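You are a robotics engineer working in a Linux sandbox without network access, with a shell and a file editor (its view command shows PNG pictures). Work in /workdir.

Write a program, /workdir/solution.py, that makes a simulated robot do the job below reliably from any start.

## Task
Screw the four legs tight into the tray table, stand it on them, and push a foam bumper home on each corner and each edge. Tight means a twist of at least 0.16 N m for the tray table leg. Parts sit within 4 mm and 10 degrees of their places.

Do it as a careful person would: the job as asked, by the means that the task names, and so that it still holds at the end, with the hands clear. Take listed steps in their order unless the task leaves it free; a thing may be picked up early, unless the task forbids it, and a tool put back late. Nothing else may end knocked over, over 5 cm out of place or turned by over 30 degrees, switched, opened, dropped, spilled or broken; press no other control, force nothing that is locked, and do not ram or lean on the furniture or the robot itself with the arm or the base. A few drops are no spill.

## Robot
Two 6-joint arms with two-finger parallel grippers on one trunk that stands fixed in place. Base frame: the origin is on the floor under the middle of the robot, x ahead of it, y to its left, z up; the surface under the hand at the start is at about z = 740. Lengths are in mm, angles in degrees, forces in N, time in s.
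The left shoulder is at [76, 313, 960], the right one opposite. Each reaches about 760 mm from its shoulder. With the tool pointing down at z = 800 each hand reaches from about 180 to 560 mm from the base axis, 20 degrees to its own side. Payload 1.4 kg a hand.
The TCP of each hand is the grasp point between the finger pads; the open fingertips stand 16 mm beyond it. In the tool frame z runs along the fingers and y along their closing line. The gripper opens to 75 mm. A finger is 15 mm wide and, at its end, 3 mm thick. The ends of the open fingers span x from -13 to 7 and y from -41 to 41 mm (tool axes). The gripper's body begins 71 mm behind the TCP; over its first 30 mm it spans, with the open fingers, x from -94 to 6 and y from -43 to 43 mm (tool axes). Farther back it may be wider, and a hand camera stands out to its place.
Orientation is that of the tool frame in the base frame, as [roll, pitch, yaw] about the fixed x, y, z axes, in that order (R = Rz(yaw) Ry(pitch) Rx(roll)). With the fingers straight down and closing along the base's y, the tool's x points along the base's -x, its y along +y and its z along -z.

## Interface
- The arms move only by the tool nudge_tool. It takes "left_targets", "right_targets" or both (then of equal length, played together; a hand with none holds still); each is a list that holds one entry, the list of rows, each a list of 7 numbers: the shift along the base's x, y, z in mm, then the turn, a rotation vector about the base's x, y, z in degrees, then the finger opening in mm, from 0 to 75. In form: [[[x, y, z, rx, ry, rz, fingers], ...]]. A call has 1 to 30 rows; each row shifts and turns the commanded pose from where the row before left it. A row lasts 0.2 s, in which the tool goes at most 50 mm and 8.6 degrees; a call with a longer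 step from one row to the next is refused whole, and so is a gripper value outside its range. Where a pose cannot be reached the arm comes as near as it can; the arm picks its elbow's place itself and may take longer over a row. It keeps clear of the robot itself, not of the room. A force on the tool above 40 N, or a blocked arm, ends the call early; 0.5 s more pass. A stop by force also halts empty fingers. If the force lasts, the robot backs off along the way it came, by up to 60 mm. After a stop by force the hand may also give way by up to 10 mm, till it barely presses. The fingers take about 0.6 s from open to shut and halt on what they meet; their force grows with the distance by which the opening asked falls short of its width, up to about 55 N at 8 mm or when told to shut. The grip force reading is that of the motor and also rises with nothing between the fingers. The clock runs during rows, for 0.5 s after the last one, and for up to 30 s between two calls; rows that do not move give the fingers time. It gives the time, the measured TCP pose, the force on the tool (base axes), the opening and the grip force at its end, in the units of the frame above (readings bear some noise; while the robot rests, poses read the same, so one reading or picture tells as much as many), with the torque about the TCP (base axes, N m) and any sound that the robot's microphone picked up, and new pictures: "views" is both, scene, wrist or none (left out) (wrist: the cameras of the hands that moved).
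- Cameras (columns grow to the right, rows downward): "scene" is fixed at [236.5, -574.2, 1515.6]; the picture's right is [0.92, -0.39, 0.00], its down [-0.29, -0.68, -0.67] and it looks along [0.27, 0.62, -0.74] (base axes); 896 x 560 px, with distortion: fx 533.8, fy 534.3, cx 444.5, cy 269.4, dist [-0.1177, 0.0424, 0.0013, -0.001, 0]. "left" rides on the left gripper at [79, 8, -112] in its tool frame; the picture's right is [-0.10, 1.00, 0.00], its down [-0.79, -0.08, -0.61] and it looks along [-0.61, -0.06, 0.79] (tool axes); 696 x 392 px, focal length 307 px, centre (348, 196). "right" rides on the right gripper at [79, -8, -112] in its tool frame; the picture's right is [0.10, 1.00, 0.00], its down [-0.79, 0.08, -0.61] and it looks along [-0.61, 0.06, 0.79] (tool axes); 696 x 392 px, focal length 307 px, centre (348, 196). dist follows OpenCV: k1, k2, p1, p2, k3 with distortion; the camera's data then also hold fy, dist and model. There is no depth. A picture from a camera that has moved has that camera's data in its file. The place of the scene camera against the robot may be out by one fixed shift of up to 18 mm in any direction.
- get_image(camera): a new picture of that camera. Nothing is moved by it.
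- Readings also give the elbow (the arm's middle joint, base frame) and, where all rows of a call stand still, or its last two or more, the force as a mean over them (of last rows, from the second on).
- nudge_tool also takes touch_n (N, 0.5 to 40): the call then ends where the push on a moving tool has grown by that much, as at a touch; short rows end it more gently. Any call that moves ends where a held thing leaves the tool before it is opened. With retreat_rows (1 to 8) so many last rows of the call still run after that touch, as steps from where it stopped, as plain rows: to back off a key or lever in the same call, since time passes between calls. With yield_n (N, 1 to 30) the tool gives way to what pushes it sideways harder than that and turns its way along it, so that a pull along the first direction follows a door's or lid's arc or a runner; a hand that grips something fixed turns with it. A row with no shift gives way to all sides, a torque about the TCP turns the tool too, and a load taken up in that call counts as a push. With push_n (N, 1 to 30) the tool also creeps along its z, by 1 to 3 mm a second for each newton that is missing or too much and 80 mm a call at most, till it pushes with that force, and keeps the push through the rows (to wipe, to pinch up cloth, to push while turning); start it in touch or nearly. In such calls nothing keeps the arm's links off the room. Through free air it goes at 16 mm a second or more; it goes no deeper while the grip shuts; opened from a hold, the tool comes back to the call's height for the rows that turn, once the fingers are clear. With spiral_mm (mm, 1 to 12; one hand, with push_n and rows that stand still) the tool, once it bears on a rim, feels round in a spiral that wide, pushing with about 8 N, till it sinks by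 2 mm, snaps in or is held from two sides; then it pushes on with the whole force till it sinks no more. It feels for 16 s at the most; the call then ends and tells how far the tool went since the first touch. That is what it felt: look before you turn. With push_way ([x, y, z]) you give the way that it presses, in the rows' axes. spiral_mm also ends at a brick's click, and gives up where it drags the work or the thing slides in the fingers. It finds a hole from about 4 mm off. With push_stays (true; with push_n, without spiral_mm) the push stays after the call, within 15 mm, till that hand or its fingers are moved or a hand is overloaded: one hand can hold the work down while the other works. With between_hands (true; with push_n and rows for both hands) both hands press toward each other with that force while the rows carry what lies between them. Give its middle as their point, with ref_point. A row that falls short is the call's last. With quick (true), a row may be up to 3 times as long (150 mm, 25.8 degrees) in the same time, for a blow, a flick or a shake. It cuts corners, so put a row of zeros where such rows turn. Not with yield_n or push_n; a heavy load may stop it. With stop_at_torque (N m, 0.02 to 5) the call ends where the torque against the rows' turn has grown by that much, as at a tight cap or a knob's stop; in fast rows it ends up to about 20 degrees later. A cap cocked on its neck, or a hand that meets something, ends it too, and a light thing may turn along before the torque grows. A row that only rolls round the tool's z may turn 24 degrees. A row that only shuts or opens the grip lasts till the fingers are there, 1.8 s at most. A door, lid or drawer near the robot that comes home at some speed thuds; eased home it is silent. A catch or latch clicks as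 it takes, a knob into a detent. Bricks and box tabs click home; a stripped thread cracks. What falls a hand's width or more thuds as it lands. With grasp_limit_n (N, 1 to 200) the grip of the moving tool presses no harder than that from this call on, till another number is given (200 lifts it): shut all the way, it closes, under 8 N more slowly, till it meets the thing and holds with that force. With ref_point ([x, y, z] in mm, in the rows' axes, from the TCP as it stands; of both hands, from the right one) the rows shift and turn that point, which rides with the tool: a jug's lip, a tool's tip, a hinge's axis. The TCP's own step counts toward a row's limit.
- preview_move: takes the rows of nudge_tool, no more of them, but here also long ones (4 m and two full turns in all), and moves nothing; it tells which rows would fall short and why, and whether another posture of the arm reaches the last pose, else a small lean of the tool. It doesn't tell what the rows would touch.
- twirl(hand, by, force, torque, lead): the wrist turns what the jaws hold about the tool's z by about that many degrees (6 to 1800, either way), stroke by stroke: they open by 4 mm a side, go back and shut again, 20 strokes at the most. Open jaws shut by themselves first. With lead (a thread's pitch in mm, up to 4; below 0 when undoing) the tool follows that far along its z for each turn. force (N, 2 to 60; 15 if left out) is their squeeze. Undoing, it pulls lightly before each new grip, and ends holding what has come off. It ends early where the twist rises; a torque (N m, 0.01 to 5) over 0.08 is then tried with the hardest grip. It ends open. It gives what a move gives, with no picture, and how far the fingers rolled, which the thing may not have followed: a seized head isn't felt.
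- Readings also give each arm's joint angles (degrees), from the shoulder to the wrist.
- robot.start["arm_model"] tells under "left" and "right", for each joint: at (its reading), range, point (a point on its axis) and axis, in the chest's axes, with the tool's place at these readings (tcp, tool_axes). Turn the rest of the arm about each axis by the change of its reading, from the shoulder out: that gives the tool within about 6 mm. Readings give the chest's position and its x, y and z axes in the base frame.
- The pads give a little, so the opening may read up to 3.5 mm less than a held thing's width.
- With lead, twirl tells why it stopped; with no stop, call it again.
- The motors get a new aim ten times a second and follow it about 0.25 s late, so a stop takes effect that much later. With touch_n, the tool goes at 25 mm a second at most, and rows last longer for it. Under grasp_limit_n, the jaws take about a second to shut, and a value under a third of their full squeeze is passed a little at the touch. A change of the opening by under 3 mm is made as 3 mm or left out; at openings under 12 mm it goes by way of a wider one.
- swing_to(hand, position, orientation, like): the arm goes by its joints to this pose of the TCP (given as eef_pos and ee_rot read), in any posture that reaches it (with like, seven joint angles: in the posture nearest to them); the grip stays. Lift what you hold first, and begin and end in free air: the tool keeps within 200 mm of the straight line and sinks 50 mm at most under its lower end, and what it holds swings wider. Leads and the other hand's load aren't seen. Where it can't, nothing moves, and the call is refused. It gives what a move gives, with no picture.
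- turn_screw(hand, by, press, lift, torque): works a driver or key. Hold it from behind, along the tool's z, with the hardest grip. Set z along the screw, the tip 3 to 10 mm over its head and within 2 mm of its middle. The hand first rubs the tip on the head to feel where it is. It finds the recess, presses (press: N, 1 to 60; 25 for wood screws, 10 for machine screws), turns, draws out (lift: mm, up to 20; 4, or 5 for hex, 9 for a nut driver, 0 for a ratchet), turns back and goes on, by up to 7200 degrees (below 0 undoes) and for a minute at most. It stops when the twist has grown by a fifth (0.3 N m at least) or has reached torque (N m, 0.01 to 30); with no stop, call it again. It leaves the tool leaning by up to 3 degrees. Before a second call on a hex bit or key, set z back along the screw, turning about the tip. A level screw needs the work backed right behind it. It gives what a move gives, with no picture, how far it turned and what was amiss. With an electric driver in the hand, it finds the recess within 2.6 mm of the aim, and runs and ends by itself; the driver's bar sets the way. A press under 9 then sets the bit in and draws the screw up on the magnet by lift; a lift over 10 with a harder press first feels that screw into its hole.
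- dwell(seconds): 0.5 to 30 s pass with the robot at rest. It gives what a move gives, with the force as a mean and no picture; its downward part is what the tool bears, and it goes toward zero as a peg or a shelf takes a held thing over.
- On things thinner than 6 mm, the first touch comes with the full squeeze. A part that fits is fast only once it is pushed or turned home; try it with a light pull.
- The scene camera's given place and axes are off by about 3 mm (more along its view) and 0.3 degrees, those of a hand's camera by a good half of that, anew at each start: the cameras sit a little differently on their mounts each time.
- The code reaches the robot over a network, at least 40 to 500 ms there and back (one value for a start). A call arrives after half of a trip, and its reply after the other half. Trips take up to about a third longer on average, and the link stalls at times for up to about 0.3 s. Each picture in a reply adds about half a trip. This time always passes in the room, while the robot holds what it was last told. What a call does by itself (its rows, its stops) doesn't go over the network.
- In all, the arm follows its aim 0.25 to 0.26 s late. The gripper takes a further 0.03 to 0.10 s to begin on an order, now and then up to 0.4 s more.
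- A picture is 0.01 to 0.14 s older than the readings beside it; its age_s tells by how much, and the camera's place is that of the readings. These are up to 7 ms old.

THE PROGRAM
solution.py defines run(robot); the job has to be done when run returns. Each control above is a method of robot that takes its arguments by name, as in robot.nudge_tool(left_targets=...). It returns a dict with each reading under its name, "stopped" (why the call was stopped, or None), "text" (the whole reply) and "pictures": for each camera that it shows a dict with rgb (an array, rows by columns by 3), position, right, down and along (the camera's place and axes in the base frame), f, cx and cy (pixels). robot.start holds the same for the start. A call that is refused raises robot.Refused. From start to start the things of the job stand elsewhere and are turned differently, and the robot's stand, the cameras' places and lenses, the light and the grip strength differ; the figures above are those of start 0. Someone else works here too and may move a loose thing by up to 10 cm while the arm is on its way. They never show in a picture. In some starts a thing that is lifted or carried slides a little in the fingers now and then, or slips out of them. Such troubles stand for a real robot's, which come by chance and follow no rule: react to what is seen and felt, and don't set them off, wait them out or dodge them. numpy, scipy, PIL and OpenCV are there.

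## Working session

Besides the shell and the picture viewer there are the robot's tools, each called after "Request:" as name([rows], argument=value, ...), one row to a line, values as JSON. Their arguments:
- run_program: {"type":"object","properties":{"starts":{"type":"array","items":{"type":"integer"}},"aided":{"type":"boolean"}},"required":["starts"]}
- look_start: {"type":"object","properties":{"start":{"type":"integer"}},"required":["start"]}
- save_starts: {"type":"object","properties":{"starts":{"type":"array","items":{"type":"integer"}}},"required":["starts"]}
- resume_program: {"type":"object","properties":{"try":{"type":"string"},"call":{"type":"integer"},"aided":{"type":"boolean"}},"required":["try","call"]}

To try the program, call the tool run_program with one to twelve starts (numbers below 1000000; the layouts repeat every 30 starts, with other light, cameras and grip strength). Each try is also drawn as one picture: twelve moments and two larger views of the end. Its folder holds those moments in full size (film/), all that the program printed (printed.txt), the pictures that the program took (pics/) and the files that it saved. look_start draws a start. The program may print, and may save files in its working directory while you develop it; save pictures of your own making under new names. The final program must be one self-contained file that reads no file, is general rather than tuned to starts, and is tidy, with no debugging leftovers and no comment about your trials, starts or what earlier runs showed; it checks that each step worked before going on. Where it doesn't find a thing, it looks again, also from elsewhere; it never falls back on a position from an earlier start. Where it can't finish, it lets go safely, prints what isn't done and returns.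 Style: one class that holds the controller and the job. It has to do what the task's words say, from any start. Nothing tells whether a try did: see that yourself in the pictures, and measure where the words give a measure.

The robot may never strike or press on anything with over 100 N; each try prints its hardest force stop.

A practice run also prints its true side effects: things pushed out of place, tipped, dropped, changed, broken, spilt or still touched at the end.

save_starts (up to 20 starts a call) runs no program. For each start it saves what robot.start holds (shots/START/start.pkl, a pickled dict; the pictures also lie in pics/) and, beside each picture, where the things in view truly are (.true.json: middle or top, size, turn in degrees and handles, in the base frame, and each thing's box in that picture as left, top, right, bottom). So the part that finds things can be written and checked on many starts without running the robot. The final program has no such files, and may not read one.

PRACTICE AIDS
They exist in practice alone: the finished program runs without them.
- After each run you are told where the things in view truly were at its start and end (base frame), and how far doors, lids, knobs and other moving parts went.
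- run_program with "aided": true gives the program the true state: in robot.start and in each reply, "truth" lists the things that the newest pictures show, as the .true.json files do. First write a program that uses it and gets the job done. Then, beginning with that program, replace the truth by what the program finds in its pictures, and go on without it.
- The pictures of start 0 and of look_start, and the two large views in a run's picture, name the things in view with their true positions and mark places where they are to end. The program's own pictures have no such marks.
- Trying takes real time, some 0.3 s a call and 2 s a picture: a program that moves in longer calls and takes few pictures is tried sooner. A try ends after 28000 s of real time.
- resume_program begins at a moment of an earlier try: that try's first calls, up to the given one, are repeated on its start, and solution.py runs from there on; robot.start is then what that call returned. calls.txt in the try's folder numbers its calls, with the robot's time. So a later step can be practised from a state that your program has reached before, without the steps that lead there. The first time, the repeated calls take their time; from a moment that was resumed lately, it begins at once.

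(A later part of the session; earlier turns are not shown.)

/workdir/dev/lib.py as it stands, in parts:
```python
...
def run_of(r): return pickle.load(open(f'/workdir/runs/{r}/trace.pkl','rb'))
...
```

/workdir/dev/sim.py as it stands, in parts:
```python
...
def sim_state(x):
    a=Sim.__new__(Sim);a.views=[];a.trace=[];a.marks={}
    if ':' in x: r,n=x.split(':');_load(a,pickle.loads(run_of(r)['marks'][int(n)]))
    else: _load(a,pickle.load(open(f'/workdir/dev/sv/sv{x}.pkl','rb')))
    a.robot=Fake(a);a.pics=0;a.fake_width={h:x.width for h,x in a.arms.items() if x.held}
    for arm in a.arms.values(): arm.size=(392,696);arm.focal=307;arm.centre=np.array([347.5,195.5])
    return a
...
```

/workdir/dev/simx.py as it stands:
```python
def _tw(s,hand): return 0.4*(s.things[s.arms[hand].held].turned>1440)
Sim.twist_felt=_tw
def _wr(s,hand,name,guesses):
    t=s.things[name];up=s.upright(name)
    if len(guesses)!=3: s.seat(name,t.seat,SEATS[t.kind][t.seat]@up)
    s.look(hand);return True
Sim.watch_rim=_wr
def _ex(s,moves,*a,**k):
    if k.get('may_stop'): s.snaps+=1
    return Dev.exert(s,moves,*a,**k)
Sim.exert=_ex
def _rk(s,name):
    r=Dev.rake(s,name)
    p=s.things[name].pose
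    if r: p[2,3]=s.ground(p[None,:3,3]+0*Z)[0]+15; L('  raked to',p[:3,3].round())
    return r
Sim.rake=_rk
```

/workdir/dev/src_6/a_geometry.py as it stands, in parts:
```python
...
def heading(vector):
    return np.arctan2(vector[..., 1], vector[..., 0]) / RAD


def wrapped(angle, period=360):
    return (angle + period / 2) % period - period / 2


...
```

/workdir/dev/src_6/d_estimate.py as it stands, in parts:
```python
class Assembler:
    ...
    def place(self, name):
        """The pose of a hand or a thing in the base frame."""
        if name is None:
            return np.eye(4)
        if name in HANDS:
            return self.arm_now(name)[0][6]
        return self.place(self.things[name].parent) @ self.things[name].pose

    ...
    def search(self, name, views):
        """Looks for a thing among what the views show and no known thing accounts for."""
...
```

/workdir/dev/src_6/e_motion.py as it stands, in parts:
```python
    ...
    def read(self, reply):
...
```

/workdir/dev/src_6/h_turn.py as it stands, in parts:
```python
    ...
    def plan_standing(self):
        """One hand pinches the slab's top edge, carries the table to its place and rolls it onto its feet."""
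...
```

```bash
cd /workdir; cat src/d_estimate.py
```

```text
class Assembler:
    """The estimate of the scene, the control of the arms, and the job."""

    def __init__(self, robot):
        self.robot = robot
        self.arms, self.things, self.views, self.done = {}, {}, [], set()
        self.pushes, self.firmness, self.searches, self.moves, self.heard = (Counter() for _ in range(5))
        self.worked, self.doubted, self.least_left = None, [], np.inf
        self.random = np.random.default_rng(0)
        self.cov = np.diag(np.tile(ERROR_SPREAD, 2) ** 2)
        for i, hand in enumerate(HANDS):
            start, picture = robot.start, robot.start["pictures"][hand]
            grip, camera = read_pose(start, hand), shift(*picture["position"])
            camera[:3, :3] = Rotation.from_matrix(np.transpose(
                [picture["right"], picture["down"], picture["along"]])).as_matrix()
            joints = from_readings(hand, start[hand + "_joint angles"])
            self.arms[hand] = SimpleNamespace(
                errors=ERROR_MEAN.copy(), block=slice(36 * i, 36 * i + 36),
                lens=inverse(grip) @ camera, reference=board_colour(picture["rgb"]),
                size=picture["rgb"].shape[:2], focal=picture["f"],
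                centre=np.array([picture["cx"], picture["cy"]]) - 0.5, joints=joints, lag=np.zeros(6),
                command=joints, aim=joints, load=np.zeros(6), way=np.zeros(6), bias=np.zeros(6),
                friction=IDLE_FRICTION.copy(), lessons=0, rows=0, opening=75.0, width=start[hand + "_grip_width"],
                held=None, placed=None)

    # ------------------------------------------------------------------------------- the estimate

    def joint_error(self, hand, joints, lag):
        errors = self.arms[hand].errors
        return (errors[ZERO] + errors[DRIFT] + errors[SAG] * own_weight(chain(hand, joints))
                + errors[PLAY] * np.clip(lag / (0.8 * FRICTION), -1, 1) - FLEX * lag)

    def footing(self, hand):
        return shift(*BASE[hand]) @ motion(self.arms[hand].errors[FOOT]) @ shift(*-BASE[hand])

    def frames(self, hand, joints, lag=0.0):
        """Where the links truly are at these readings."""
        return self.footing(hand) @ chain(hand, joints + self.joint_error(hand, joints, lag))

    def joints_for(self, hand, poses, lag=0.0):
        """The readings at which the tool truly has these poses."""
        true = solve(hand, inverse(self.footing(hand)) @ poses)
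        return true - self.joint_error(hand, true - self.arms[hand].errors[ZERO], lag)

    def arm_now(self, hand):
        arm = self.arms[hand]
        if arm.placed is None:
            frames = self.frames(hand, arm.joints, arm.lag)
            axes = joint_axes(frames)
            screws = np.c_[np.cross(frames[:6, :3, 3], axes) * RAD, axes].T
            arm.placed = frames, np.hstack([
                screws, screws * own_weight(chain(hand, arm.joints)),
                screws * np.clip(arm.lag / (0.8 * FRICTION), -1, 1), screws,
                adjoint(shift(*BASE[hand])), np.zeros((6, 6))])
        return arm.placed

    def place(self, name):
        """The pose of a hand or a thing in the base frame."""
        if name is None:
            return np.eye(4)
        if name in HANDS:
            return self.arm_now(name)[0][6]
        return self.place(self.things[name].parent) @ self.things[name].pose

    def drawn(self, name):
        """A thing's pose together with the squeeze that foam gets between the fingers."""
        thing = self.things[name]
        if name not in BUMPERS or thing.parent not in HANDS:
            return self.place(name)
        squeeze = np.clip((self.arms[thing.parent].width + 1) / FOAM_WIDTH, 0.3, 1)
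        return self.place(thing.parent) @ np.diag([1, squeeze, 1, 1]) @ thing.pose

    def twist(self, name):
        """How a hand or a thing moves with each number of the filter's state."""
        if name in self.things:
            matrix = self.twist(self.things[name].parent)
            matrix[:, self.things[name].block] += adjoint(self.place(name))
            return matrix
        matrix = np.zeros((6, len(self.cov)))
        if name in HANDS:
            matrix[:, self.arms[name].block] = self.arm_now(name)[1]
        return matrix

    def camera(self, hand):
        arm = self.arms[hand]
        return self.place(hand) @ arm.lens @ motion(arm.errors[MOUNT])

    def set_joints(self, hand, joints, lag):
        """Takes new readings; the further the arm has moved, the less of its drift is known."""
        arm = self.arms[hand]
        kept = np.exp(-np.abs(joints - arm.joints).max() / 30 - 0.02)
        index = np.arange(len(self.cov))[arm.block][DRIFT]
        self.cov[index] *= kept
        self.cov[:, index] *= kept
        self.cov[index, index] += (1 - kept ** 2) * ERROR_SPREAD[DRIFT] ** 2
        arm.errors[DRIFT] *= kept
        arm.joints, arm.lag, arm.placed = joints, lag, None

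    def correct(self, step):
        for arm in self.arms.values():
            arm.errors, arm.placed = arm.errors + step[arm.block], None
        for thing in self.things.values():
            thing.pose = thing.pose @ motion(step[thing.block])

    def observe(self, rows, residuals, spread):
        """A measurement that is linear in the filter's state."""
        noise = np.diag(np.broadcast_to(spread, len(rows)) ** 2)
        gain = self.cov @ rows.T @ np.linalg.inv(rows @ self.cov @ rows.T + noise)
        self.cov = self.cov - gain @ rows @ self.cov
        self.correct(gain @ residuals)

    def snapshot(self):
        return (self.cov.copy(), {hand: arm.errors.copy() for hand, arm in self.arms.items()},
                {name: SimpleNamespace(**vars(thing)) for name, thing in self.things.items()})

    def restore(self, snapshot):
        self.cov = snapshot[0].copy()
        for hand, arm in self.arms.items():
            arm.errors, arm.placed = snapshot[1][hand].copy(), None
        self.things = {name: SimpleNamespace(**vars(thing)) for name, thing in snapshot[2].items()}

    def put(self, name, pose, spread):
        """Takes a thing to be at this pose, whatever was believed before."""
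        if name not in self.things:
            size = len(self.cov)
            self.cov = np.pad(self.cov, (0, 6))
            self.things[name] = SimpleNamespace(kind=name.rstrip(" 1234"), block=slice(size, size + 6), is_clear=True)
        thing = self.things[name]
        thing.pose, thing.parent, thing.seat, thing.lost = pose, None, None, False
        self.cov[thing.block] = self.cov[:, thing.block] = 0
        self.loosen(name, spread)

    def lose(self, name):
        """Gives up the place of a thing; under the desk, its stand-in is in nobody's way."""
        spot = self.place(name)[:2, 3] if name in self.things else self.place("board")[:2, 3]
        self.put(name, shift(*spot, DESK - 150), np.ones(6))
        self.things[name].lost = True
        self.done.discard(name)

    def loosen(self, name, spread, frame=None):
        """Allows for a thing having moved: along and about the axes of a frame or of the base."""
        pose, index = self.place(name), self.things[name].block
        mixing = adjoint(inverse(pose) @ (shift(*pose[:3, 3]) if frame is None else frame)) * spread
        self.cov[index, index] += mixing @ mixing.T

    def attach(self, name, parent):
        """From now on the thing moves with this hand or thing, or stays where it is."""
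        thing, pose = self.things[name], self.place(name)
        change = np.eye(len(self.cov))
        change[thing.block] += adjoint(inverse(pose)) @ (self.twist(thing.parent) - self.twist(parent))
        self.cov = change @ self.cov @ change.T
        thing.pose, thing.parent = inverse(self.place(parent)) @ pose, parent

    def constrain(self, name, parent, frame, twist, spread):
        """The thing lies by this twist, in the frame's axes, from where it is believed to be."""
        known = np.isfinite(spread)
        rows = adjoint(inverse(frame)) @ (self.twist(name) - self.twist(parent))
        self.observe(rows[known], np.asarray(twist)[known], np.asarray(spread)[known])

    def ground(self, points, but=None):
        """The height of the desk, the board or the flat tray under each point."""
        local = carry(inverse(self.place("board")), points)
        level = np.where((np.abs(local[..., :2]) < BOARD_HALF).all(-1), BOARD_TOP, DESK)
        if "tray" in self.things and but != "tray" and abs(self.place("tray")[2, 2]) > 0.99:
            local, top = carry(inverse(self.place("tray")), points), self.place("tray")[2, 3] + TRAY_HALF[2]
            level = np.where((np.abs(local[..., :2]) < TRAY_HALF[:2] - 2).all(-1)
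                             & (points[..., 2] > top - 8), top, level)
        return level

    def lowest(self, name):
        """The point of a thing, with what is fixed to it, that is nearest to the ground; its height."""
        points = np.concatenate([carry(self.place(part), SHAPES[self.things[part].kind].samples[:, 0])
                                 for part in [name] + self.riders(name)])
        heights = points[:, 2] - self.ground(points, name)
        return points[np.argmin(heights)], heights.min()

    def touches_ground(self, name, spread=0.4):
        point, height = self.lowest(name)
        if abs(height) < 12:
            self.constrain(name, None, shift(*point), -height * np.r_[Z, 0, 0, 0],
                           [np.inf, np.inf, spread, np.inf, np.inf, np.inf])

    def stands_upright(self, name):
        """The thing rests on the ground with its z axis upward or downward."""
        pose = self.place(name)
        self.constrain(name, None, shift(*pose[:3, 3]),
                       np.r_[0, 0, 0, aligning(pose[:3, 2] * np.sign(pose[2, 2]), Z)],
                       [np.inf, np.inf, np.inf, 0.15, 0.15, np.inf])
        self.touches_ground(name, 0.25)

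    # ------------------------------------------------------------------------------------ seeing

    def view_of(self, hand, picture):
        arm = self.arms[hand]
        rgb = picture["rgb"].astype(np.float32)
        colours = classify(rgb, arm.reference)
        colours[gripper_mask(hand, arm.width, colours.shape)] = HIDDEN
        shades = np.dstack([rgb[..., 0] - rgb[..., 1], rgb[..., 2] - rgb[..., 1], 0.35 * rgb[..., 1]])
        return SimpleNamespace(hand=hand, joints=arm.joints, lag=arm.lag, colours=colours,
                               shades=shades, light=rgb[..., 1].copy(), focal=arm.focal, centre=arm.centre,
                               spheres=self.spheres_now(OTHER[hand]))

    def cast(self, view, pixels):
        """What each pixel should show: the thing's name, the colour and the depth."""
        camera = self.camera(view.hand)
        directions = rays(view, camera, pixels)
        depths = np.full(len(pixels), np.inf)
        names, colours = np.full(len(pixels), "", object), np.full(len(pixels), PLAIN)
        for name, thing in self.things.items():
            eye = inverse(self.drawn(name)) @ camera
            local = rays(view, eye, pixels)
            for piece in SHAPES[thing.kind].pieces:
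                if piece.planes is not None and self.is_known(name):
                    depth = entry_depth(piece, eye[:3, 3], local)
                    nearer = depth < depths
                    depths[nearer], names[nearer], colours[nearer] = depth[nearer], name, piece.colour
        offsets = view.spheres[:, :3] - camera[:3, 3]
        along = unit(directions) @ offsets.T
        covered = ((length(offsets) ** 2 - along ** 2 < (view.spheres[:, 3] + 6) ** 2) & (along > 0)
                   & (along < (depths * length(directions))[:, None])).any(1)
        names[covered], colours[covered] = "", HIDDEN
        return names, colours, depths

    def outlines(self, view, names):
        """The parts of the things' outlines that nothing hides and that stand out in colour."""
        camera = self.camera(view.hand)
        whole = {name: silhouette(view, camera, SHAPES[self.things[name].kind], self.drawn(name))
                 for name in names}
        probes = [project(view, camera, carry(self.drawn(name), points))[:, None]
                  + normals[:, None] * np.array([[-1.5], [1.5], [4.0]])
                  for name, (points, normals, _, _) in whole.items()]
        if not probes:
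            return {}
        shown, colours, _ = (found.reshape(-1, 3) for found in
                             self.cast(view, np.concatenate(probes).reshape(-1, 2)))
        outlines, first = {}, 0
        for name, parts in whole.items():
            rows, colour = slice(first, first + len(parts[0])), parts[2]
            first = rows.stop
            keep = ((shown[rows, 0] == name) & (colours[rows, 0] == colour)
                    & BORDERS[colour[:, None], colours[rows, 1:]].all(1))
            if keep.sum() > 2:
                outlines[name] = [part[keep] for part in (*parts, colours[rows, 1])]
        if "tray" in outlines:
            # A side of the slab that lies in shade doesn't look like wood, which then ends at the nearer edge.
            points, beyond, eye = outlines["tray"][0], outlines["tray"][4], inverse(self.place("tray")) @ camera
            shaded = (np.isin(colours_at(view, project(view, eye, points * [1, 1, 0])), (PLAIN, DARK))
                      & (points[:, 2] * eye[2, 3] < 0) & (beyond == BLUE))
            points[shaded, 2] = 4.5 * np.sign(eye[2, 3])
        return outlines

    def fit(self, view, names):
        """Updates the filter with these things' outlines; tells how well each was borne out."""
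        arm, total, widest = self.arms[view.hand], np.zeros(len(self.cov)), np.inf
        for share in (1, 0.6, 0.35, 0.2, 0.1, 0, 0):
            if share and widest < 3.5:
                continue
            if widest > 5:
                outlines = self.outlines(view, names)
            camera, camera_twist = self.camera(view.hand), self.twist(view.hand)
            camera_twist[:, arm.block][:, MOUNT] = adjoint(camera)
            information, pull = np.zeros_like(self.cov), np.zeros_like(total)
            support, widest = {}, 0
            for name, (points, normals, colours, spans, beyond) in outlines.items():
                world = carry(self.drawn(name), points)
                pixels, depth = project(view, camera, world), (world - camera[:3, 3]) @ camera[:3, 2]
                slope = np.c_[view.focal * normals, -((pixels - view.centre) * normals).sum(1)]
                slope = slope @ camera[:3, :3].T / np.maximum(depth, 10)[:, None]
                rows = np.c_[slope, np.cross(world, slope) * RAD]
                relative = self.twist(name) - camera_twist
                spread = np.sqrt(np.abs((rows @ (relative @ self.cov @ relative.T) * rows).sum(1)))
                reach = 2.6 + share * np.minimum(2.5 * spread, 36)
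                distance, found = find_edges(view, pixels, normals, colours, beyond, reach)
                weights = (found * spans / (1 + spans.sum() / 400) / 12
                           / (0.12 + ((reach - 2.6) / 3) ** 2) / (1 + (3.5 * distance / reach) ** 2))
                weights *= 0.03 if name == "leaflet" and len(names) > 1 else 1
                information += relative.T @ (rows.T * weights @ rows) @ relative
                pull += relative.T @ (rows.T @ (weights * distance))
                matched = found & (np.abs(distance) < 1.6)
                unclear = ~matched & is_murky(view, pixels, normals, colours, beyond)
                support[name] = agreement(normals, spans * np.where(unclear, 0.35, 1), matched)
                widest = max(widest, reach.max())
            system = np.eye(len(total)) + self.cov @ information
            step = np.linalg.solve(system, self.cov @ (pull + information @ total)) - total
            self.correct(step)
            total += step
        self.cov = np.linalg.solve(system, self.cov)
        self.cov = (self.cov + self.cov.T) / 2
        return support

    def revisit(self, views, names):
        """Fits things in earlier views."""
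        now = {hand: (arm.joints, arm.lag) for hand, arm in self.arms.items()}
        supports = []
        for view in views:
            self.set_joints(view.hand, view.joints, view.lag)
            supports.append(self.fit(view, names))
        for hand in HANDS:
            self.set_joints(hand, *now[hand])
        return supports

    def unexplained(self, view):
        """The view with what known things account for blanked, its camera, and their depths."""
        arm, (rows, columns) = self.arms[view.hand], view.colours.shape
        now = arm.joints, arm.lag
        arm.joints, arm.lag, arm.placed = view.joints, view.lag, None
        pixels = np.stack(grid(np.arange(1.5, rows, 4), np.arange(1.5, columns, 4))[::-1], -1)
        names, expected, depths = (found.reshape(-1, columns // 4) for found in self.cast(view, pixels))
        camera = self.camera(view.hand)
        (arm.joints, arm.lag), arm.placed = now, None

        def covering(mask):
            return ndimage.binary_dilation(mask).repeat(4, 0).repeat(4, 1)[:rows, :columns]

        colours = view.colours.copy()
        if self.is_known("tray") and self.is_known("leaflet"):
            colours[(colours == WOOD) & ~covering((names == "tray") | (names == "leaflet"))] = LEG_WOOD
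        for colour in (FOAM, LEG_WOOD, DARK):
            colours[covering(expected == colour) & (colours == colour)] = HIDDEN
        if "leaflet" not in self.things:
            colours[covering(names == "tray")] = PLAIN
        colours[covering(expected == HIDDEN)] = HIDDEN
        colours[covering(names == "leaflet") & (colours == FOAM)] = PLAIN
        depths = np.where(names == "board", 9999, np.minimum(depths, 9999)).astype(np.float32)
        return SimpleNamespace(colours=colours, depths=depths, camera=camera, light=view.light,
                               focal=view.focal, centre=view.centre)

    def is_known(self, name):
        thing = self.things.get(name)
        return bool(thing) and not thing.lost and (thing.parent != "tray" or self.is_known("tray"))

    def is_standing(self):
        return self.is_known("tray") and self.place("tray")[2, 2] < -0.98

    def levels(self):
        """The heights on which a loose thing may lie."""
        if self.is_known("tray"):
            return [BOARD_TOP, self.place("tray")[2, 3] + TRAY_HALF[2]]
        return [BOARD_TOP]

    def appearance(self, name):
        """A thing's kind, as it looks with the bumpers that are on it."""
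        kind, fitted = SHAPES[name.rstrip(" 1234")], [part for part in self.riders(name) if part in BUMPERS]
        if not fitted:
            return kind
        spheres = self.spheres_of(fitted, name)
        bare = kind.probes[(length(kind.probes[:, None] - spheres[:, :3]) - spheres[:, 3]).min(1) > 3]
        foam = [carry(self.things[part].pose, SHAPES[self.things[part].kind].probes[:8]) for part in fitted]
        probes = np.concatenate([bare, *foam])
        order = self.random.permutation(len(probes))
        return SimpleNamespace(**{**vars(kind), "probes": probes[order],
                                  "probe_colours": np.where(order < len(bare), WOOD, FOAM)})

    def first_guesses(self, name, kind, views):
        """Groups of poses from which the search for a thing sets out."""
        yaws = {"board": [0], "leaflet": [-30, -15, 0, 15, 30]}.get(name, np.arange(0, 360, 15))
        rests, groups = kind.rests, []
        if name == "tray":
            rests = rests if self.done.issuperset(LEGS) else rests[:1]
        if self.riders(name):
            yaws = heading(self.place(name)[:3, 0]) + np.arange(-60, 61, 12)
        for level in self.levels():
            for rest in rests:
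                spots = seeds(views, kind, level + rest[2, 3])
                if level > BOARD_TOP:
                    local = carry(inverse(self.place("tray")), spots)
                    spots = spots[(np.abs(local[:, :2]) < TRAY_HALF[:2]).all(1)]
                turns = spin(2, [0] if name in LEGS and abs(rest[2, 2]) > 0.9 else yaws)
                groups.append((shift(*spots.T)[:, None] @ turns @ shift(0, 0, -rest[2, 3]) @ rest).reshape(-1, 4, 4))
        groups = groups if name == "tray" else [np.concatenate(groups)]
        if name in BUMPERS and self.is_standing():
            kind = self.things[name].kind
            groups += [self.seat_frame(kind, index) @ bumper_stops(kind) for index in self.free_seats(kind)]
        return [group for group in groups if len(group)]

    def suppose(self, name, pose, spread, views):
        """Takes a thing to be at a pose where the views suggest it, lying as such things can."""
        self.put(name, pose, spread + [1, 1, 0.4, 0.15, 0.15, 0] if name != "board" else (15, 20, 0, 0, 0, 2))
        thing = self.things[name]
        for index in self.free_seats(thing.kind) if name in BUMPERS and self.is_standing() else ():
            lying = self.lying(name, index)
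            if abs(lying[2, 3]) < 9 and length(lying[:2, 3]) < 48 and lying[1, 1] > 0.9:
                self.lay_on_rim(name, index, lying)
                return
        if name in EDGES:
            thing.pose, thing.is_clear = slot_turned_right(views, pose, SHAPES[thing.kind].solids[0].half[0]), False
        elif name in LEGS and abs(pose[2, 2]) > 0.9:
            self.stands_upright(name)
        elif name in LEGS:
            self.loosen(name, (0, 0, 8, 0, 0, 0), pose)

    def search(self, name, views):
        """Looks for a thing among what the views show and no known thing accounts for."""
        kind, parts = self.appearance(name), [name] + self.riders(name)
        if name in self.things:
            self.things[name].lost = True
        blanked = [self.unexplained(view) for view in views]
        spread = np.array([min(kind.spacing / 2, 10)] * 2 + [0, 0, 0, 2 if name == "board" else 6])
        if kind.spacing < 20:
            spread[2:5] = (2.5, 4, 4) if name in LEGS else (1, 1, 1)
        candidates = [candidate for group in self.first_guesses(name, kind, blanked)
                      for candidate in zip(*best_matches(blanked, kind, group, spread, self.random))
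                      if candidate[1] > {"board": 0.1, "tray": 0.2}.get(name, 0.4)]
        before, best, most = self.snapshot(), None, 40
        for pose, score in sorted(candidates, key=lambda candidate: -candidate[1])[:7]:
            self.suppose(name, pose, spread, blanked)
            nearest = [views[i] for i in np.argsort([-match([view], kind, pose)[0] for view in blanked])]
            self.revisit(nearest[:3], parts)
            if name in PARTS and self.things[name].parent is None:
                self.touches_ground(name)
            supports = [found for support in self.revisit(nearest, parts) for found in support.values()]
            evidence = sum(found.pixels * (found.share + found.worst - 0.8) for found in supports)
            self.note(name, score, evidence, supports)
            if evidence > most:
                best, most = self.snapshot(), evidence
            self.restore(before)
        if best:
            self.restore(best)
        return bool(best)

    def note(self, *a):
        pass

    def absorb(self, view):
        """Brings the estimate up to date with a new view, allowing for things that have moved."""
        self.views = [earlier for earlier in self.views[-9:] if earlier is not view] + [view]
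        names = [name for name in ["board"] + PARTS if self.is_known(name)]
        before = self.snapshot()
        support = self.fit(view, names)
        doubtful = [name for name, found in support.items()
                    if name != "board" and name not in self.done and found.pixels > 40 and found.worst < 0.45]
        doubtful += ["tray"] * self.is_refuted("tray", support)
        failed = []
        for _ in range(2 if doubtful else 0):
            self.restore(before)
            for name in set(doubtful) - set(failed):
                free = self.things[name].seat is None
                self.loosen(name, (7, 7, 2, 2, 2, 5) if free else (2, 2, 2, 1, 1, 1))
            second = self.fit(view, [name for name in names if name not in failed])
            support.update(second)
            if failed:
                break
            failed = [name for name in doubtful if name not in second or second[name].worst < 0.55]
            if not failed:
                break
        for name in set(doubtful) - set(failed):
            if self.things[name].parent is None:
                self.touches_ground(name)
        for name in failed:
            is_free = self.things[name].parent is None and all(arm.held != name for arm in self.arms.values())
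            self.things[name].lost = is_free and self.is_refuted(name, support)
        return support

    def is_refuted(self, name, support):
        """Whether a view speaks against a thing, with the bumpers on it, being where it is believed."""
        found = [support[part] for part in [name] + self.riders(name)
                 if part in support and (part == name or part in BUMPERS)]
        pixels = sum(part.pixels for part in found)
        least, share = (250, 0.4) if name == "tray" else (80, 0.5)
        return bool(pixels > least and sum(part.pixels * part.share for part in found) < share * pixels)
```

```bash
cd /workdir; cat dev/harness.py | head -150; grep -n "plan" runs/063_start20/log.txt | head -20
```

```text
# ---- development harness
import pickle as _pickle, time as _time, traceback as _tb, signal as _signal, base64 as _b64, zlib as _zlib
np.set_printoptions(precision=1, suppress=True, linewidth=200)
_LOG = open('log.txt', 'w')
def L(*a):
    print(f'[{_REC.n} {_REC.t:.0f}]', *a, file=_LOG, flush=True)
class _Rec:
    def __init__(s, robot, n=0):
        s.r = robot; s.n = n; s.t = 0; s.Refused = robot.Refused; s.start = robot.start; s.calls = []; s.truth = None; s.t0 = _time.time()
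    def __getattr__(s, name):
        def call(**k):
            if s.n > MAX_CALLS or _time.time() - s.t0 > MAX_WALL: raise SystemExit('too long')
            try: d = getattr(s.r, name)(**k)
            except s.Refused as e:
                L('REFUSED', name, e); raise
            s.n += 1; s.t = d.get('time', s.t)
            if d.get('pictures'): s.truth = d.get('truth')
            e = {a: b for a, b in d.items() if a != 'pictures'}; e['n'] = s.n; e['call'] = (name, k)
            e['pictures'] = {c: {a: b for a, b in p.items() if a != 'rgb'} for c, p in d.get('pictures', {}).items()}
            s.calls.append(e)
            if d.get('stopped'): L('STOPPED', d['stopped'])
            for line in d.get('text', '').split('\n'):
                if any(w in line.lower() for w in ('sound', 'heard', 'click', 'thud', 'crack')): L('SOUND', line)
            return d
        return call
def _state(a):
    return dict(cov=a.cov, arms={h: dict(vars(x)) for h, x in a.arms.items()}, things={n: dict(vars(x)) for n, x in a.things.items()},
                extra={k: v for k, v in vars(a).items() if k not in ('cov', 'arms', 'things', 'robot', 'views', 'reply', 'trace', 'marks')})
def _load(a, st):
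    a.cov = st['cov']; a.arms = {h: SimpleNamespace(**x) for h, x in st['arms'].items()}
    for x in a.arms.values():
        if not hasattr(x, 'rows'): vars(x).update(rows=0, lessons=0, bias=np.zeros(6), friction=IDLE_FRICTION.copy())
    a.things = {n: SimpleNamespace(**x) for n, x in st['things'].items()}; [vars(t).setdefault('is_clear', True) for t in a.things.values()]; a.done = set(); a.pushes, a.firmness, a.searches, a.moves, a.heard = (Counter() for _ in range(5)); a.worked, a.doubted, a.least_left = None, [], np.inf; vars(a).update(st['extra'])
def _short(n): return n[0] + n[1] + n[-1]
_NAMES = {'tray': 'tray table top', 'leg': 'tray table leg', 'corner bumper': 'corner bumper', 'long bumper': 'long edge bumper', 'short bumper': 'short edge bumper'}
def _centre(kind, M):
    return carry(M, np.array([{'tray': (0, 0, 8), 'leg': (0, 0, 0), 'corner bumper': (12.9, 12.9, 0)}.get(kind, (0, 4, 0))], float))[0]
class Dev(Assembler):
    def __init__(s, robot):
        super().__init__(robot); s.trace = []; s.marks = {}
    def errs(s, names=None):
        out = {}
        if not _REC.truth: return out
        for n in names or s.things:
            k = s.things[n].kind; T = [t for t in _REC.truth if t['name'] == _NAMES.get(k)]
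            if T:
                B = [t for t in _REC.truth if 'board' in t['name']]; c = _centre(k, s.place(n))
                if B: b = s.place('board'); c = carry(inverse(b), c[None])[0] + [*B[0]['centre'][:2], 746]
                t = min(T, key=lambda t: length(c - t['centre'])); out[_short(n)] = (c - t['centre'], t['yaw'], t['tilt'])
        return out
    def watch_rim(s, *a):
        s.quiet = True
        try: return super().watch_rim(*a)
        finally: s.quiet = False
    def absorb(s, view):
        H = s.place(view.hand); sup = super().absorb(view); d = difference(s.place(view.hand), H)
        if not getattr(s, 'quiet', 0): L('  look', view.hand, 'innov', round(length(d[:3]), 1), round(length(d[3:]), 2), ' '.join(f'{_short(n)}:{x.pixels:.0f}/{x.share:.2f}/{x.worst:.2f}' + '!' * s.things[n].lost for n, x in sup.items() if x.pixels > 30 and (x.worst < .6 or s.things[n].parent in HANDS)),
          *[f'{k}{e}' for k, e in s.errs([n for n in sup if s.things[n].parent in HANDS] or ['board']).items()])
        st = _state(s); st.pop('cov'); s.trace.append((_REC.n, view.hand, _pickle.dumps(st)))
        return sup
    def search(s, name, views, *a, **k):
        r = super().search(name, views, *a, **k)
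        L('  search', name, r, *([s.place(name)[:3, 3], s.place(name)[:3, 2].round(1), heading(s.place(name)[:3, 0]).round(0)] if r else [])); return r
    def note(s, name, score, ev, sup):
        L('    cand', name, round(float(score), 2), round(ev), s.place(name)[:3, 3], s.place(name)[:3, 2], s.place(name)[:3, 1], ' '.join(f'{x.pixels:.0f}/{x.share:.2f}' for x in sup))
    def settle(s, hand, *a, **k):
        n = _REC.n; r = super().settle(hand, *a, **k); L('  settle', hand, round(r, 2), 'calls', _REC.n - n); return r
    def grip(s, hand, opening, **k):
        r = super().grip(hand, opening, **k); L('  grip', hand, round(opening, 1), '->', r, s.reply[hand + '_finger_force']); return r
    def plan_move(s, name, *a, **k):
        r = super().plan_move(name, *a, **k)
        L('  plan', name, *([r.hand, round(r.cost, 1), 'slant', round(np.arccos(-r.grasp[2, 2]) / RAD), 'at', r.grasp[:3, 3], 'to', r.target[:3, 3], r.target[:3, 2]] if r else [None])); return r
    def twist_felt(s, hand):
        r = super().twist_felt(hand); L('  twist', r, 'lag', s.arms[hand].lag, s.truth_near(s.place(hand)[:3, 3])); return r
    def bore(s, name, index):
        r = super().bore(name, index); L('  bore', r, s.truth_near(s.place(name)[:3, 3])); return r
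    def truth_near(s, p, word='leg'):
        T = [t for t in getattr(s, 'reply', {}).get('truth') or [] if isinstance(t, dict) and word in t['name']]
        return min([(t['centre'], t['yaw'], t['tilt']) for t in T], key=lambda t: length(p - t[0])) if T else ''
    def true_lying(s, name, index):
        kind = s.things[name].kind; b = s.truth_near(s.place(name)[:3, 3], _NAMES[kind]); t = s.truth_near(s.place(name)[:3, 3], 'top')
        if not b or not t: return b
        T = s.place('tray'); T = shift(*t[0][:2], 884) @ spin(2, heading(T[:3, 0]) + wrapped(t[1] - heading(T[:3, 0]), 180)) @ spin(0, 180); S = T @ SEATS[kind][index]
        yaw = wrapped(b[1] - heading(S[:3, 0]) - 45 * (kind == 'corner bumper'), 90 if kind == 'corner bumper' else 180)
        return 'true', carry(inverse(S), np.array([b[0]]))[0] - _centre(kind, spin(2, yaw)), round(yaw), b[2], t[0][:2], t[1]
    def attempt(s, action):
        def logged():
            try: action()
            except (RuntimeError, s.robot.Refused) as e:
                L('MISHAP', e, [f.name for f in _tb.extract_tb(e.__traceback__) if f.name not in ('method', 'logged')][-5:]); raise
        logged.__name__ = action.__name__
        return super().attempt(logged)
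    def mark(s, tag):
        L('MARK', tag); s.marks[_REC.n] = _pickle.dumps(_state(s))
    def show(s, tag, hand):
        d = s.reply; arm = s.arms[hand]
        L(tag, hand, 'p', s.place(hand)[:3, 3], 'q', arm.joints, 'lag', arm.lag, 'F', d[hand + '_ft_force'], d[hand + '_ft_torque'], 'w', arm.width)
def _traced(name):
    def method(s, *a, **k):
        s.mark(name + ' ' + ' '.join(str(x) for x in a if isinstance(x, (str, int)))); t = _time.process_time()
        try: return getattr(Assembler, name)(s, *a, **k)
        except RuntimeError as e:
            L('FAILED', name, e); raise
    setattr(Dev, name, method)
for _n in ('find','stand_up','set_on_stud','screw_in','tighten','shift_tray','drag','pick_up','set_down','turn_over','tip_onto_edge','tip_onto_feet','rake','fit_bumper','push_home','check_slot','let_go'):
    if hasattr(Assembler, _n): _traced(_n)
MAX_CALLS, MAX_WALL, RESUME = 1600, 6000, None
def run(robot):
    global _REC
    def stop(*a): raise SystemExit('watchdog')
    try: _signal.signal(_signal.SIGVTALRM, stop); _signal.setitimer(_signal.ITIMER_VIRTUAL, 2400, 5)
    except Exception: pass
    _REC = _Rec(robot, RESUME[0] if RESUME else 0)
    if RESUME:
        a = Dev.__new__(Dev); a.robot = _REC; a.views = []; a.trace = []; a.marks = {}; _load(a, _pickle.loads(_zlib.decompress(_b64.b64decode(RESUME[1]))))
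    else: a = Dev(_REC)
    try: main(a)
    except BaseException:
        L(_tb.format_exc()); print(_tb.format_exc()[-700:])
    a.mark('end')
    _pickle.dump(dict(calls=_REC.calls, trace=a.trace, marks=a.marks, start={k: v for k, v in robot.start.items()}), open('trace.pkl', 'wb'))
    print('calls', _REC.n, 'time', _REC.t, 'cpu', round(_time.process_time()), 'wall', round(_time.time() - _REC.t0))
def _pf(s, names, index):
    r = Assembler.plan_fitting(s, names, index); seat = s.seat_frame(s.things[names[0]].kind, index)
    L('  fitting', index, seat[:2, 3], *([r.name, r.hand, round(r.cost, 1), 'at', r.entry.grasp[:3, 3], r.entry.grasp[:3, 2], 'q', s.joints_for(r.hand, seat @ r.entry.poses[-1] @ r.entry.grasp).round(), 'hold', (s.place('tray') @ r.hold)[:3, 3].round()] if r else [None])); return r
Dev.plan_fitting = _pf
def _pp(s, name, index, pose, *a, **k):
    r = Assembler.plan_push(s, name, index, pose, *a, **k)
    if len(a) < 2 or not r: L('  pushing', name, index, *([r.hand, round(r.cost, 1), 'at', r.touch[:3, 3], r.touch[:3, 2], 'slant', round(r.slant, 2), 'q', s.joints_for(r.hand, s.seat_frame(s.things[name].kind, index) @ r.touch).round(), 'hold', (s.place('tray') @ r.hold)[:3, 3].round()] if r else [None]))
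    return r
Dev.plan_push = _pp
96:[51 165]   plan leg 3 left 4.7 slant 61 at [-2.7  6.3 19.8] to [381.3 -70.8 824. ] [0. 0. 1.]
127:[95 306]   plan leg 2 left 4.2 slant 48 at [0.  3.3 7.3] to [276.3  45.  824. ] [0. 0. 1.]
170:[151 473]   plan leg 1 right 5.1 slant 46 at [ 1.6  6.7 36.5] to [359.1  -9.  824. ] [0. 0. 1.]
202:[196 615]   plan leg 4 left 8.0 slant 76 at [-0.4  9.4 31. ] to [462.7 373.3 811. ] [0. 0. 1.]
316:[302 916]   plan corner bumper 2 left 6.6 slant 7 at [37.8  4.   5.7] to [308.   42.5 905.7] [ 0. -0.  1.]
```

```bash
cd /workdir; grep -n "MARK\|MISHAP\|FAILED" runs/063_start20/log.txt | cut -c1-150 | tail -40; grep -n "MARK\|MISHAP\|FAILED" runs/063_start21/log.txt | cut -c1-150| tail -22; cat dev/sim.py | head -120
```

```text
298:[295 898] MARK push_home corner bumper 1
317:[302 916] MARK pick_up left corner bumper 2 10
320:[308 929] MARK set_down left
322:[313 951] MARK fit_bumper 
323:[313 951] MARK pick_up right corner bumper 2 12
333:[326 988] MARK entry
339:[331 1002] MARK push_home corner bumper 2
350:[339 1020] MARK fit_bumper 
351:[339 1020] MARK pick_up left corner bumper 4 12
361:[353 1060] MARK entry
372:[360 1079] MARK push_home corner bumper 4
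374:[360 1079] FAILED push_home the corner bumper 4 can't be pushed from anywhere
375:[360 1079] MISHAP the corner bumper 4 can't be pushed from anywhere ['next_step', 'next_bumper_step', 'push_home']
376:[360 1079] MARK let_go 
377:[363 1084] MARK push_home corner bumper 4
379:[363 1084] FAILED push_home the corner bumper 4 can't be pushed from anywhere
380:[363 1084] MISHAP the corner bumper 4 can't be pushed from anywhere ['next_step', 'next_bumper_step', 'push_home']
381:[363 1084] MARK let_go 
382:[365 1087] MARK push_home corner bumper 4
384:[365 1087] FAILED push_home the corner bumper 4 can't be pushed from anywhere
385:[365 1087] MISHAP the corner bumper 4 can't be pushed from anywhere ['next_step', 'next_bumper_step', 'push_home']
386:[365 1087] MARK let_go 
387:[367 1089] MARK push_home corner bumper 4
389:[367 1089] FAILED push_home the corner bumper 4 can't be pushed from anywhere
390:[367 1089] MISHAP the corner bumper 4 can't be pushed from anywhere ['next_step', 'next_bumper_step', 'push_home']
391:[367 1089] MARK let_go 
392:[369 1092] MARK push_home corner bumper 4
394:[369 1092] FAILED push_home the corner bumper 4 can't be pushed from anywhere
395:[369 1092] MISHAP the corner bumper 4 can't be pushed from anywhere ['next_step', 'next_bumper_step', 'push_home']
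396:[369 1092] MARK let_go 
397:[371 1095] MARK push_home corner bumper 4
399:[371 1095] FAILED push_home the corner bumper 4 can't be pushed from anywhere
400:[371 1095] MISHAP the corner bumper 4 can't be pushed from anywhere ['next_step', 'next_bumper_step', 'push_home']
401:[371 1095] MARK let_go 
402:[373 1098] MARK push_home corner bumper 4
404:[373 1098] FAILED push_home the corner bumper 4 can't be pushed from anywhere
405:[373 1098] MISHAP the corner bumper 4 can't be pushed from anywhere ['next_step', 'next_bumper_step', 'push_home']
406:[373 1098] MARK let_go 
407:[375 1100] MARK let_go 
408:[379 1110] MARK end
669:[670 1921] MARK push_home short bumper 2
675:[680 1951] MARK push_home short bumper 2
684:[690 1980] MISHAP no bumper can be brought to its place ['next_step', 'next_bumper_step']
685:[690 1980] MARK let_go 
686:[692 1982] MARK find long bumper 2
693:[696 1991] MARK check_slot long bumper 2
700:[700 2003] MISHAP no bumper can be brought to its place ['next_step', 'next_bumper_step']
701:[700 2003] MARK let_go 
702:[702 2005] MARK find long bumper 2
709:[706 2015] MARK check_slot long bumper 2
716:[710 2025] MISHAP no bumper can be brought to its place ['next_step', 'next_bumper_step']
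717:[710 2025] MARK let_go 
718:[712 2027] MARK find long bumper 2
725:[716 2038] MARK check_slot long bumper 2
732:[720 2048] MISHAP no bumper can be brought to its place ['next_step', 'next_bumper_step']
733:[720 2048] MARK let_go 
734:[722 2051] MARK find long bumper 2
741:[726 2062] MARK check_slot long bumper 2
748:[730 2072] MISHAP no bumper can be brought to its place ['next_step', 'next_bumper_step']
749:[730 2072] MARK let_go 
750:[732 2074] MARK let_go 
751:[736 2083] MARK end
"""sim.py MAIN state...   (state: start number of /tmp/sv, or run:call) kinematic dry run without pictures"""
exec(open('/workdir/dev/lib.py').read())
VERB='-v' in sys.argv
import collections
class Fake:
    class Refused(Exception): pass
    def __init__(s,a): s.a=a
    def __getattr__(s,name):
        def call(**k):
            _REC.n+=1;_REC.t+=.6;d=collections.defaultdict(lambda:[0,0,0]);d['stopped']=None;d['text']=''
            if _REC.n>3000: raise SystemExit('too many calls')
            for h in HANDS:
                arm=s.a.arms[h];d[h+'_joint angles']=to_readings(h,arm.aim);d[h+'_grip_width']=max(arm.opening,s.a.fake_width.get(h,0) if arm.opening<1 else 0)
                for r in k.get(h+'_targets',[[]])[0]: assert max(length(np.array(r[:3]))/50,length(np.array(r[3:6]))/8.6)<=(3 if k.get('quick') else 1),r
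            _REC.t+=.2*max(len(k.get(h+'_targets',[[]])[0]) for h in HANDS)
            return d
        return call
class Sim(Dev):
    def look(s,hand):
        s.pics+=1;_REC.n+=1;_REC.t+=1.1
        return {n:SimpleNamespace(pixels=300,share=1,worst=1) for n in s.things}
    def pictures(s,*hands):
        s.pics+=len(hands);_REC.n+=1;_REC.t+=1.1;return list(hands)
    def absorb(s,view): return {n:SimpleNamespace(pixels=300,share=1,worst=1) for n in s.things}
    def survey(s): pass
    def clasp(s,hand,name,width,*a,**k):
        s.fake_width[hand]=width-1;return super().clasp(hand,name,width,*a,**k)
    def learn_friction(s,*a): pass
def sim_state(x):
    a=Sim.__new__(Sim);a.views=[];a.trace=[];a.marks={}
    if ':' in x: r,n=x.split(':');_load(a,pickle.loads(run_of(r)['marks'][int(n)]))
    else: _load(a,pickle.load(open(f'/workdir/dev/sv/sv{x}.pkl','rb')))
    a.robot=Fake(a);a.pics=0;a.fake_width={h:x.width for h,x in a.arms.items() if x.held}
    for arm in a.arms.values(): arm.size=(392,696);arm.focal=307;arm.centre=np.array([347.5,195.5])
    return a
_REC=SimpleNamespace(n=0,t=0,truth=None)
if os.path.exists('/workdir/dev/simx.py'): exec(open('/workdir/dev/simx.py').read())
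if __name__=='__main__' and sys.argv[0].endswith('sim.py'):
    exec(open(f'/workdir/dev/{sys.argv[1]}.py').read())
    for x in [x for x in sys.argv[2:] if x!='-v']:
        a=sim_state(x);_REC.n=_REC.t=0;t=time.time()
        try: main(a)
        except BaseException: print(_tb.format_exc()[-900:])
        print('==',x,'calls',_REC.n,'pics',a.pics,'t',round(_REC.t),'cpu',round(time.time()-t),flush=True)
```

```bash
cd /workdir; cat dev/lib.py | head -60; cat dev/simx.py | head -60; cat > dev/tx.py <<'EOF'
exec(open('/workdir/dev/sim.py').read().split("if __name__")[0])
import glob,re
for r in sorted(glob.glob('runs/06[0-9]_start*')):
    r=r.split('/')[1]
    try: log=open(f'runs/{r}/log.txt').read()
    except: continue
    m=re.search(r'\[(\d+) \d+\] MARK tip_onto_feet',log)
    if not m: continue
    n=int(m.group(1)); a=sim_state(f'{r}:{n}')
    R=run_of(r); later=[k for k in sorted(R['marks']) if k>n]
    b=sim_state(f'{r}:{later[0]}'); e=sim_state(f'{r}:{later[-1]}')
    p=a.plan_standing(); T=p.poses[-1]
    f=lambda T:(T[:2,3].round(), round(wrapped(heading(T[:3,0])-90,180)))
    print(r,'board',a.place('board')[:2,3].round(),'plan',*f(T),round(p.cost,1),p.hand,'stood',*f(b.place('tray')),'end',*f(e.place('tray')),flush=True)
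EOF
python3 dev/tx.py
```

```text
import sys,pickle,json,time,glob,os
os.chdir('/tmp')
src=''.join(open(f).read() for f in sorted(glob.glob('/workdir/src/[a-y]_*.py')))+open('/workdir/dev/harness.py').read()
exec(src)
os.chdir('/workdir')
def L(*a): 
    if VERB: print(*a)
VERB=False
def run_of(r): return pickle.load(open(f'/workdir/runs/{r}/trace.pkl','rb'))
def with_pics(r,d):
    files=sorted(glob.glob(f'/workdir/runs/{r}/pics/*_*.png'),key=lambda f:int(os.path.basename(f).split('_')[0]))
    byhand={h:[f for f in files if f.endswith(h+'.png') and not os.path.basename(f).startswith('000')] for h in HANDS+('scene',)}
    for c in d['calls'][::-1]:
        for h,p in c['pictures'].items():
            if byhand[h]: p['file']=byhand[h].pop()
    return d
def rgb_of(p): return cv2.imread(p['file'])[...,::-1].copy()
class Replay:
    class Refused(Exception): pass
    def __init__(s,r):
        s.d=with_pics(r,run_of(r));s.start=s.d['start'];s.i=0
    def __getattr__(s,name):
        def call(**k):
            c=dict(s.d['calls'][s.i]);s.i+=1
            assert c['call'][0]==name
            c['pictures']={h:dict(p,rgb=rgb_of(p)) for h,p in c['pictures'].items()}
            return c
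        return call
def state_at(d,n,pick=None):
    a=Dev.__new__(Dev);a.views=[];a.trace=[];a.marks={};_load(a,pickle.loads(d['marks'][n]));return a
def all_truth(d,upto=10**9):
    T={}
    for c in [d['start']]+[c for c in d['calls'] if c['n']<=upto]:
        for t in c.get('truth') or []: T[t['name'],tuple(np.round(np.array(t['centre'])/8))]=t
    return list(T.values())
def compare(a,T):
    B=[t for t in T if 'board' in t['name']][0];b=a.place('board');Bt=shift(*B['centre'][:2],746)@spin(2,wrapped(B['yaw']+90,180));out=[]
    for n in PARTS+['leaflet']:
        if n not in a.things or a.things[n].lost: out.append(f'{_short(n)}:MISSING');continue
        k=a.things[n].kind;M=Bt@inverse(b)@a.place(n);c=_centre(k,M)
        if k=='leaflet': c=M[:3,3]+[0,0,133]
        TT=[t for t in T if t['name']==_NAMES.get(k,'tray table leaflet')]
        if not TT: continue
        t=min(TT,key=lambda t:length(c-t['centre']));e=c-t['centre']
        if k=='leg':
            tilt=np.degrees(np.arccos(M[2,2]));ang=wrapped(heading(M[:3,2])-t['yaw']+90) if 10<t['tilt']<170 else 0
            out.append(f"{_short(n)}:{e[0]:.0f},{e[1]:.0f},{e[2]:.0f}/{tilt-t['tilt']:.0f}")
        elif k in('long bumper','short bumper'):
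            if length(e)>2.5 or M[1,1]<.99: out.append(f"{_short(n)}:{e.round(0)} slot {M[:3,1].round(1)}")
        elif length(e)>(2.5 if k!='leaflet' else 12): out.append(f"{_short(n)}:{e.round(0)}")
    return ' '.join(out)+f" board {(b[:2,3]-Bt[:2,3]).round(0)}"
def overlay(a,view,rgb,sc=2):
    im=cv2.resize(np.clip(rgb[...,::-1]*1.2,0,255).astype(np.uint8),None,fx=sc,fy=sc,interpolation=cv2.INTER_CUBIC)
    cam=a.camera(view.hand)
    for name,(P,n,col,sp,by) in a.outlines(view,[k for k,t in a.things.items() if not t.lost]).items():
        px=project(view,cam,carry(a.drawn(name),P));d,f=find_edges(view,px,n,col,by,np.full(len(P),2.6))
        for u,ok in zip(px,f&(np.abs(d)<1.6)): cv2.circle(im,(int((u[0]+.5)*sc),int((u[1]+.5)*sc)),1,(0,255,0) if ok else (0,0,255),-1)
    return im
def _tw(s,hand): return 0.4*(s.things[s.arms[hand].held].turned>1440)
Sim.twist_felt=_tw
def _wr(s,hand,name,guesses):
    t=s.things[name];up=s.upright(name)
    if len(guesses)!=3: s.seat(name,t.seat,SEATS[t.kind][t.seat]@up)
    s.look(hand);return True
Sim.watch_rim=_wr
def _ex(s,moves,*a,**k):
    if k.get('may_stop'): s.snaps+=1
    return Dev.exert(s,moves,*a,**k)
Sim.exert=_ex
def _rk(s,name):
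    r=Dev.rake(s,name)
    p=s.things[name].pose
    if r: p[2,3]=s.ground(p[None,:3,3]+0*Z)[0]+15; L('  raked to',p[:3,3].round())
    return r
Sim.rake=_rk
063_start11 board [359.  60.] plan [368.  77.] 0 2.3 right stood [349.  85.] 2 end [351.  81.] 3
063_start14 board [412. 109.] plan [385. 126.] 0 2.5 left stood [370. 119.] -1 end [374. 122.] 1
063_start15 board [458. -41.] plan [371. -24.] 0 1.9 left stood [354. -33.] -1 end [355. -33.] -2
063_start18 board [410.  59.] plan [371.  76.] 0 2.3 right stood [348.  88.] 1 end [334.  95.] 7
063_start2 board [358. -38.] plan [367. -21.] 0 2.3 right stood [350. -12.] 2 end [347. -14.] 2
063_start20 board [368.  54.] plan [365.  71.] 0 2.2 right stood [346.  79.] 2 end [343.  79.] 3
063_start21 board [363. -39.] plan [372. -22.] 0 1.9 left stood [455. -75.] -4 end [340. -39.] -9
063_start23 board [363. -43.] plan [372. -26.] 0 1.9 left stood [353. -37.] -1 end [355. -37.] -5
063_start5 board [357.  63.] plan [366.  80.] 0 2.3 left stood [353.  73.] -2 end [358.  78.] 2
063_start6 board [362. 116.] plan [371. 133.] 0 2.5 right stood [350. 146.] 2 end [353. 149.] 4
063_start8 board [363.  61.] plan [384.  78.] 0 2.5 left stood [374.  78.] -11 end [397.  76.] -16
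```

```bash
cd /workdir; nproc; free -g | head -2; cat src/e_motion.py | sed -n 1,400p | grep -n "def " ; sed -n '/def rate/,/def route/p' src/e_motion.py; grep -n "TABLE_WEIGHT\|TRAY_FRICTION" src/a_geometry.py
```

```text
2
               total        used        free      shared  buff/cache   available
Mem:               3           0           3           0           0           3
3:    def read(self, reply):
12:    def take_over(self, hand):
27:    def friction(self, hand, joints):
31:    def rows_for(self, tracks, hold, stretch=1):
58:    def send(self, rows, **options):
74:    def is_astray(self, hand):
78:    def drive(self, paths, pace=1.0, hold=1, loads=None, fingers=(None, None), at_once=False,
127:    def learn_friction(self, hand, before):
136:    def settle(self, hand, pose, tolerances, tries=3):
149:    def glide(self, hand, poses, pace=0.4, hold=2, **options):
155:    def within_reach(self, hand, poses):
164:    def joint_path(self, hand, poses, loads=0.0):
171:    def exert(self, moves, pace=0.4, hold=1, **options):
181:    def relax(self, *hands):
187:    def finger_row(self, hand, opening):
191:    def grip(self, hand, opening, **options):
196:    def pictures(self, *hands):
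200:    def look(self, hand):
206:    def riders(self, name):
211:    def spheres_of(self, names, frame=None):
217:    def spheres_now(self, hand):
220:    def gap_from(self, names, spheres):
232:    def floor(self, spheres):
237:    def clearance(self, spheres, ignore=(), floor=True):
249:    def spheres_at(self, hand, joints, opening):
254:    def spheres_taken(self, hand):
259:    def arm_clearance(self, hand, joints, opening, ignore=(), other=True):
267:    def way_clearance(self, hand, joints):
277:    def route(self, hand, goal):
283:        def raised(end, height, back=0):
308:    def travel(self, hand, goal, hold=1, room=90):
321:    def way_out(self, hand, goal):
331:    def follow(self, hand, path, hold):
339:    def is_parked(self, hand):
342:    def park(self, hand):
346:    def rate(self, hand, poses):
357:    def feasible(self, hand, poses, costs, opening, ignore=(), margin=2.5, enough=40, carried=None):
381:    def survey(self):
    def rate(self, hand, poses):
        """The joint angles for sequences of poses, and how awkward each is: infinite if out of reach."""
        true = solve(hand, inverse(self.footing(hand)) @ poses)
        rough = true - self.arms[hand].errors[ZERO]
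        room = slack(rough).min(-1)
        cost = (np.maximum(9 - room, 0) ** 2 / 20 + (np.abs(rough[..., 4]).max(-1) / 70) ** 4
                + (np.abs(rough[..., 5]).max(-1) / 130) ** 2
                + (np.maximum(STRETCHED + 24 - true[..., 2].min(-1), 0) / 12) ** 2
                + (np.maximum(true[..., 3].max(-1) - CROOKED + 8, 0) / 8) ** 2)
        return rough, np.where(room > 2.5, cost, np.inf)

    def feasible(self, hand, poses, costs, opening, ignore=(), margin=2.5, enough=40, carried=None):
        """The costs of sequences of poses, with awkwardness and closeness added; the cheapest only.

        Carried gives things that move along, and their motion at each pose of the sequence.
        """
        costs, checked = costs + self.rate(hand, poses)[1], np.full(len(poses), np.inf)
        order = np.argsort(costs)[:min(3000, np.isfinite(costs).sum())]
        batch = max(20, 500 // poses.shape[1])
        for first in range(0, len(order), batch):
            chosen = order[first:first + batch]
            joints = self.joints_for(hand, poses[chosen])
            spheres = self.spheres_at(hand, joints, opening)
            gaps = self.clearance(spheres, [*ignore, *self.riders(hand), *(carried[0] if carried else ())])
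            gaps = np.minimum(gaps, gap_to_self(hand, joints) - 7)
            if carried:
                gaps = np.minimum(gaps, self.gap_from(carried[0], placed_spheres(inverse(carried[1]), spheres)))
            gaps = gaps.min(-1)
            checked[chosen] = np.where(gaps > margin, costs[chosen] + 4 / np.maximum(gaps, 1), np.inf)
            if np.isfinite(checked).sum() >= enough:
                break
        return checked

    # ----------------------------------------------------------------------------------- finding

    def survey(self):
        """Looks over the desk from several sides, finds all things and calibrates the arms."""
        for hand in HANDS:
            self.take_over(hand)
            self.arms[hand].opening = 0.0
        views = []
        for joints in SURVEY:
            self.drive({hand: joints * MIRROR[hand] for hand in HANDS}, hold=2)
            views += self.pictures(*HANDS)
        if not self.search("board", views):
            raise RuntimeError("the work board was not found")
        for name in PARTS[:1] + ["leaflet"] + PARTS[1:]:
            if not self.search(name, views):
                self.lose(name)
        self.revisit(views, [name for name in self.things if self.is_known(name)])
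        self.views = views

213:LEG_OPENING, GRASP_OPENING, TOP_GRIP, TRAY_FRICTION, THREAD = 54.0, 45.0, 25.0, 3.5, 4 * 360
214:TABLE_WEIGHT, TABLE_CENTRE, ON_EDGE, PIVOT_FRICTION = 8.0, np.array([[0, 0, 23.0]]), 104.5, 160.0
```

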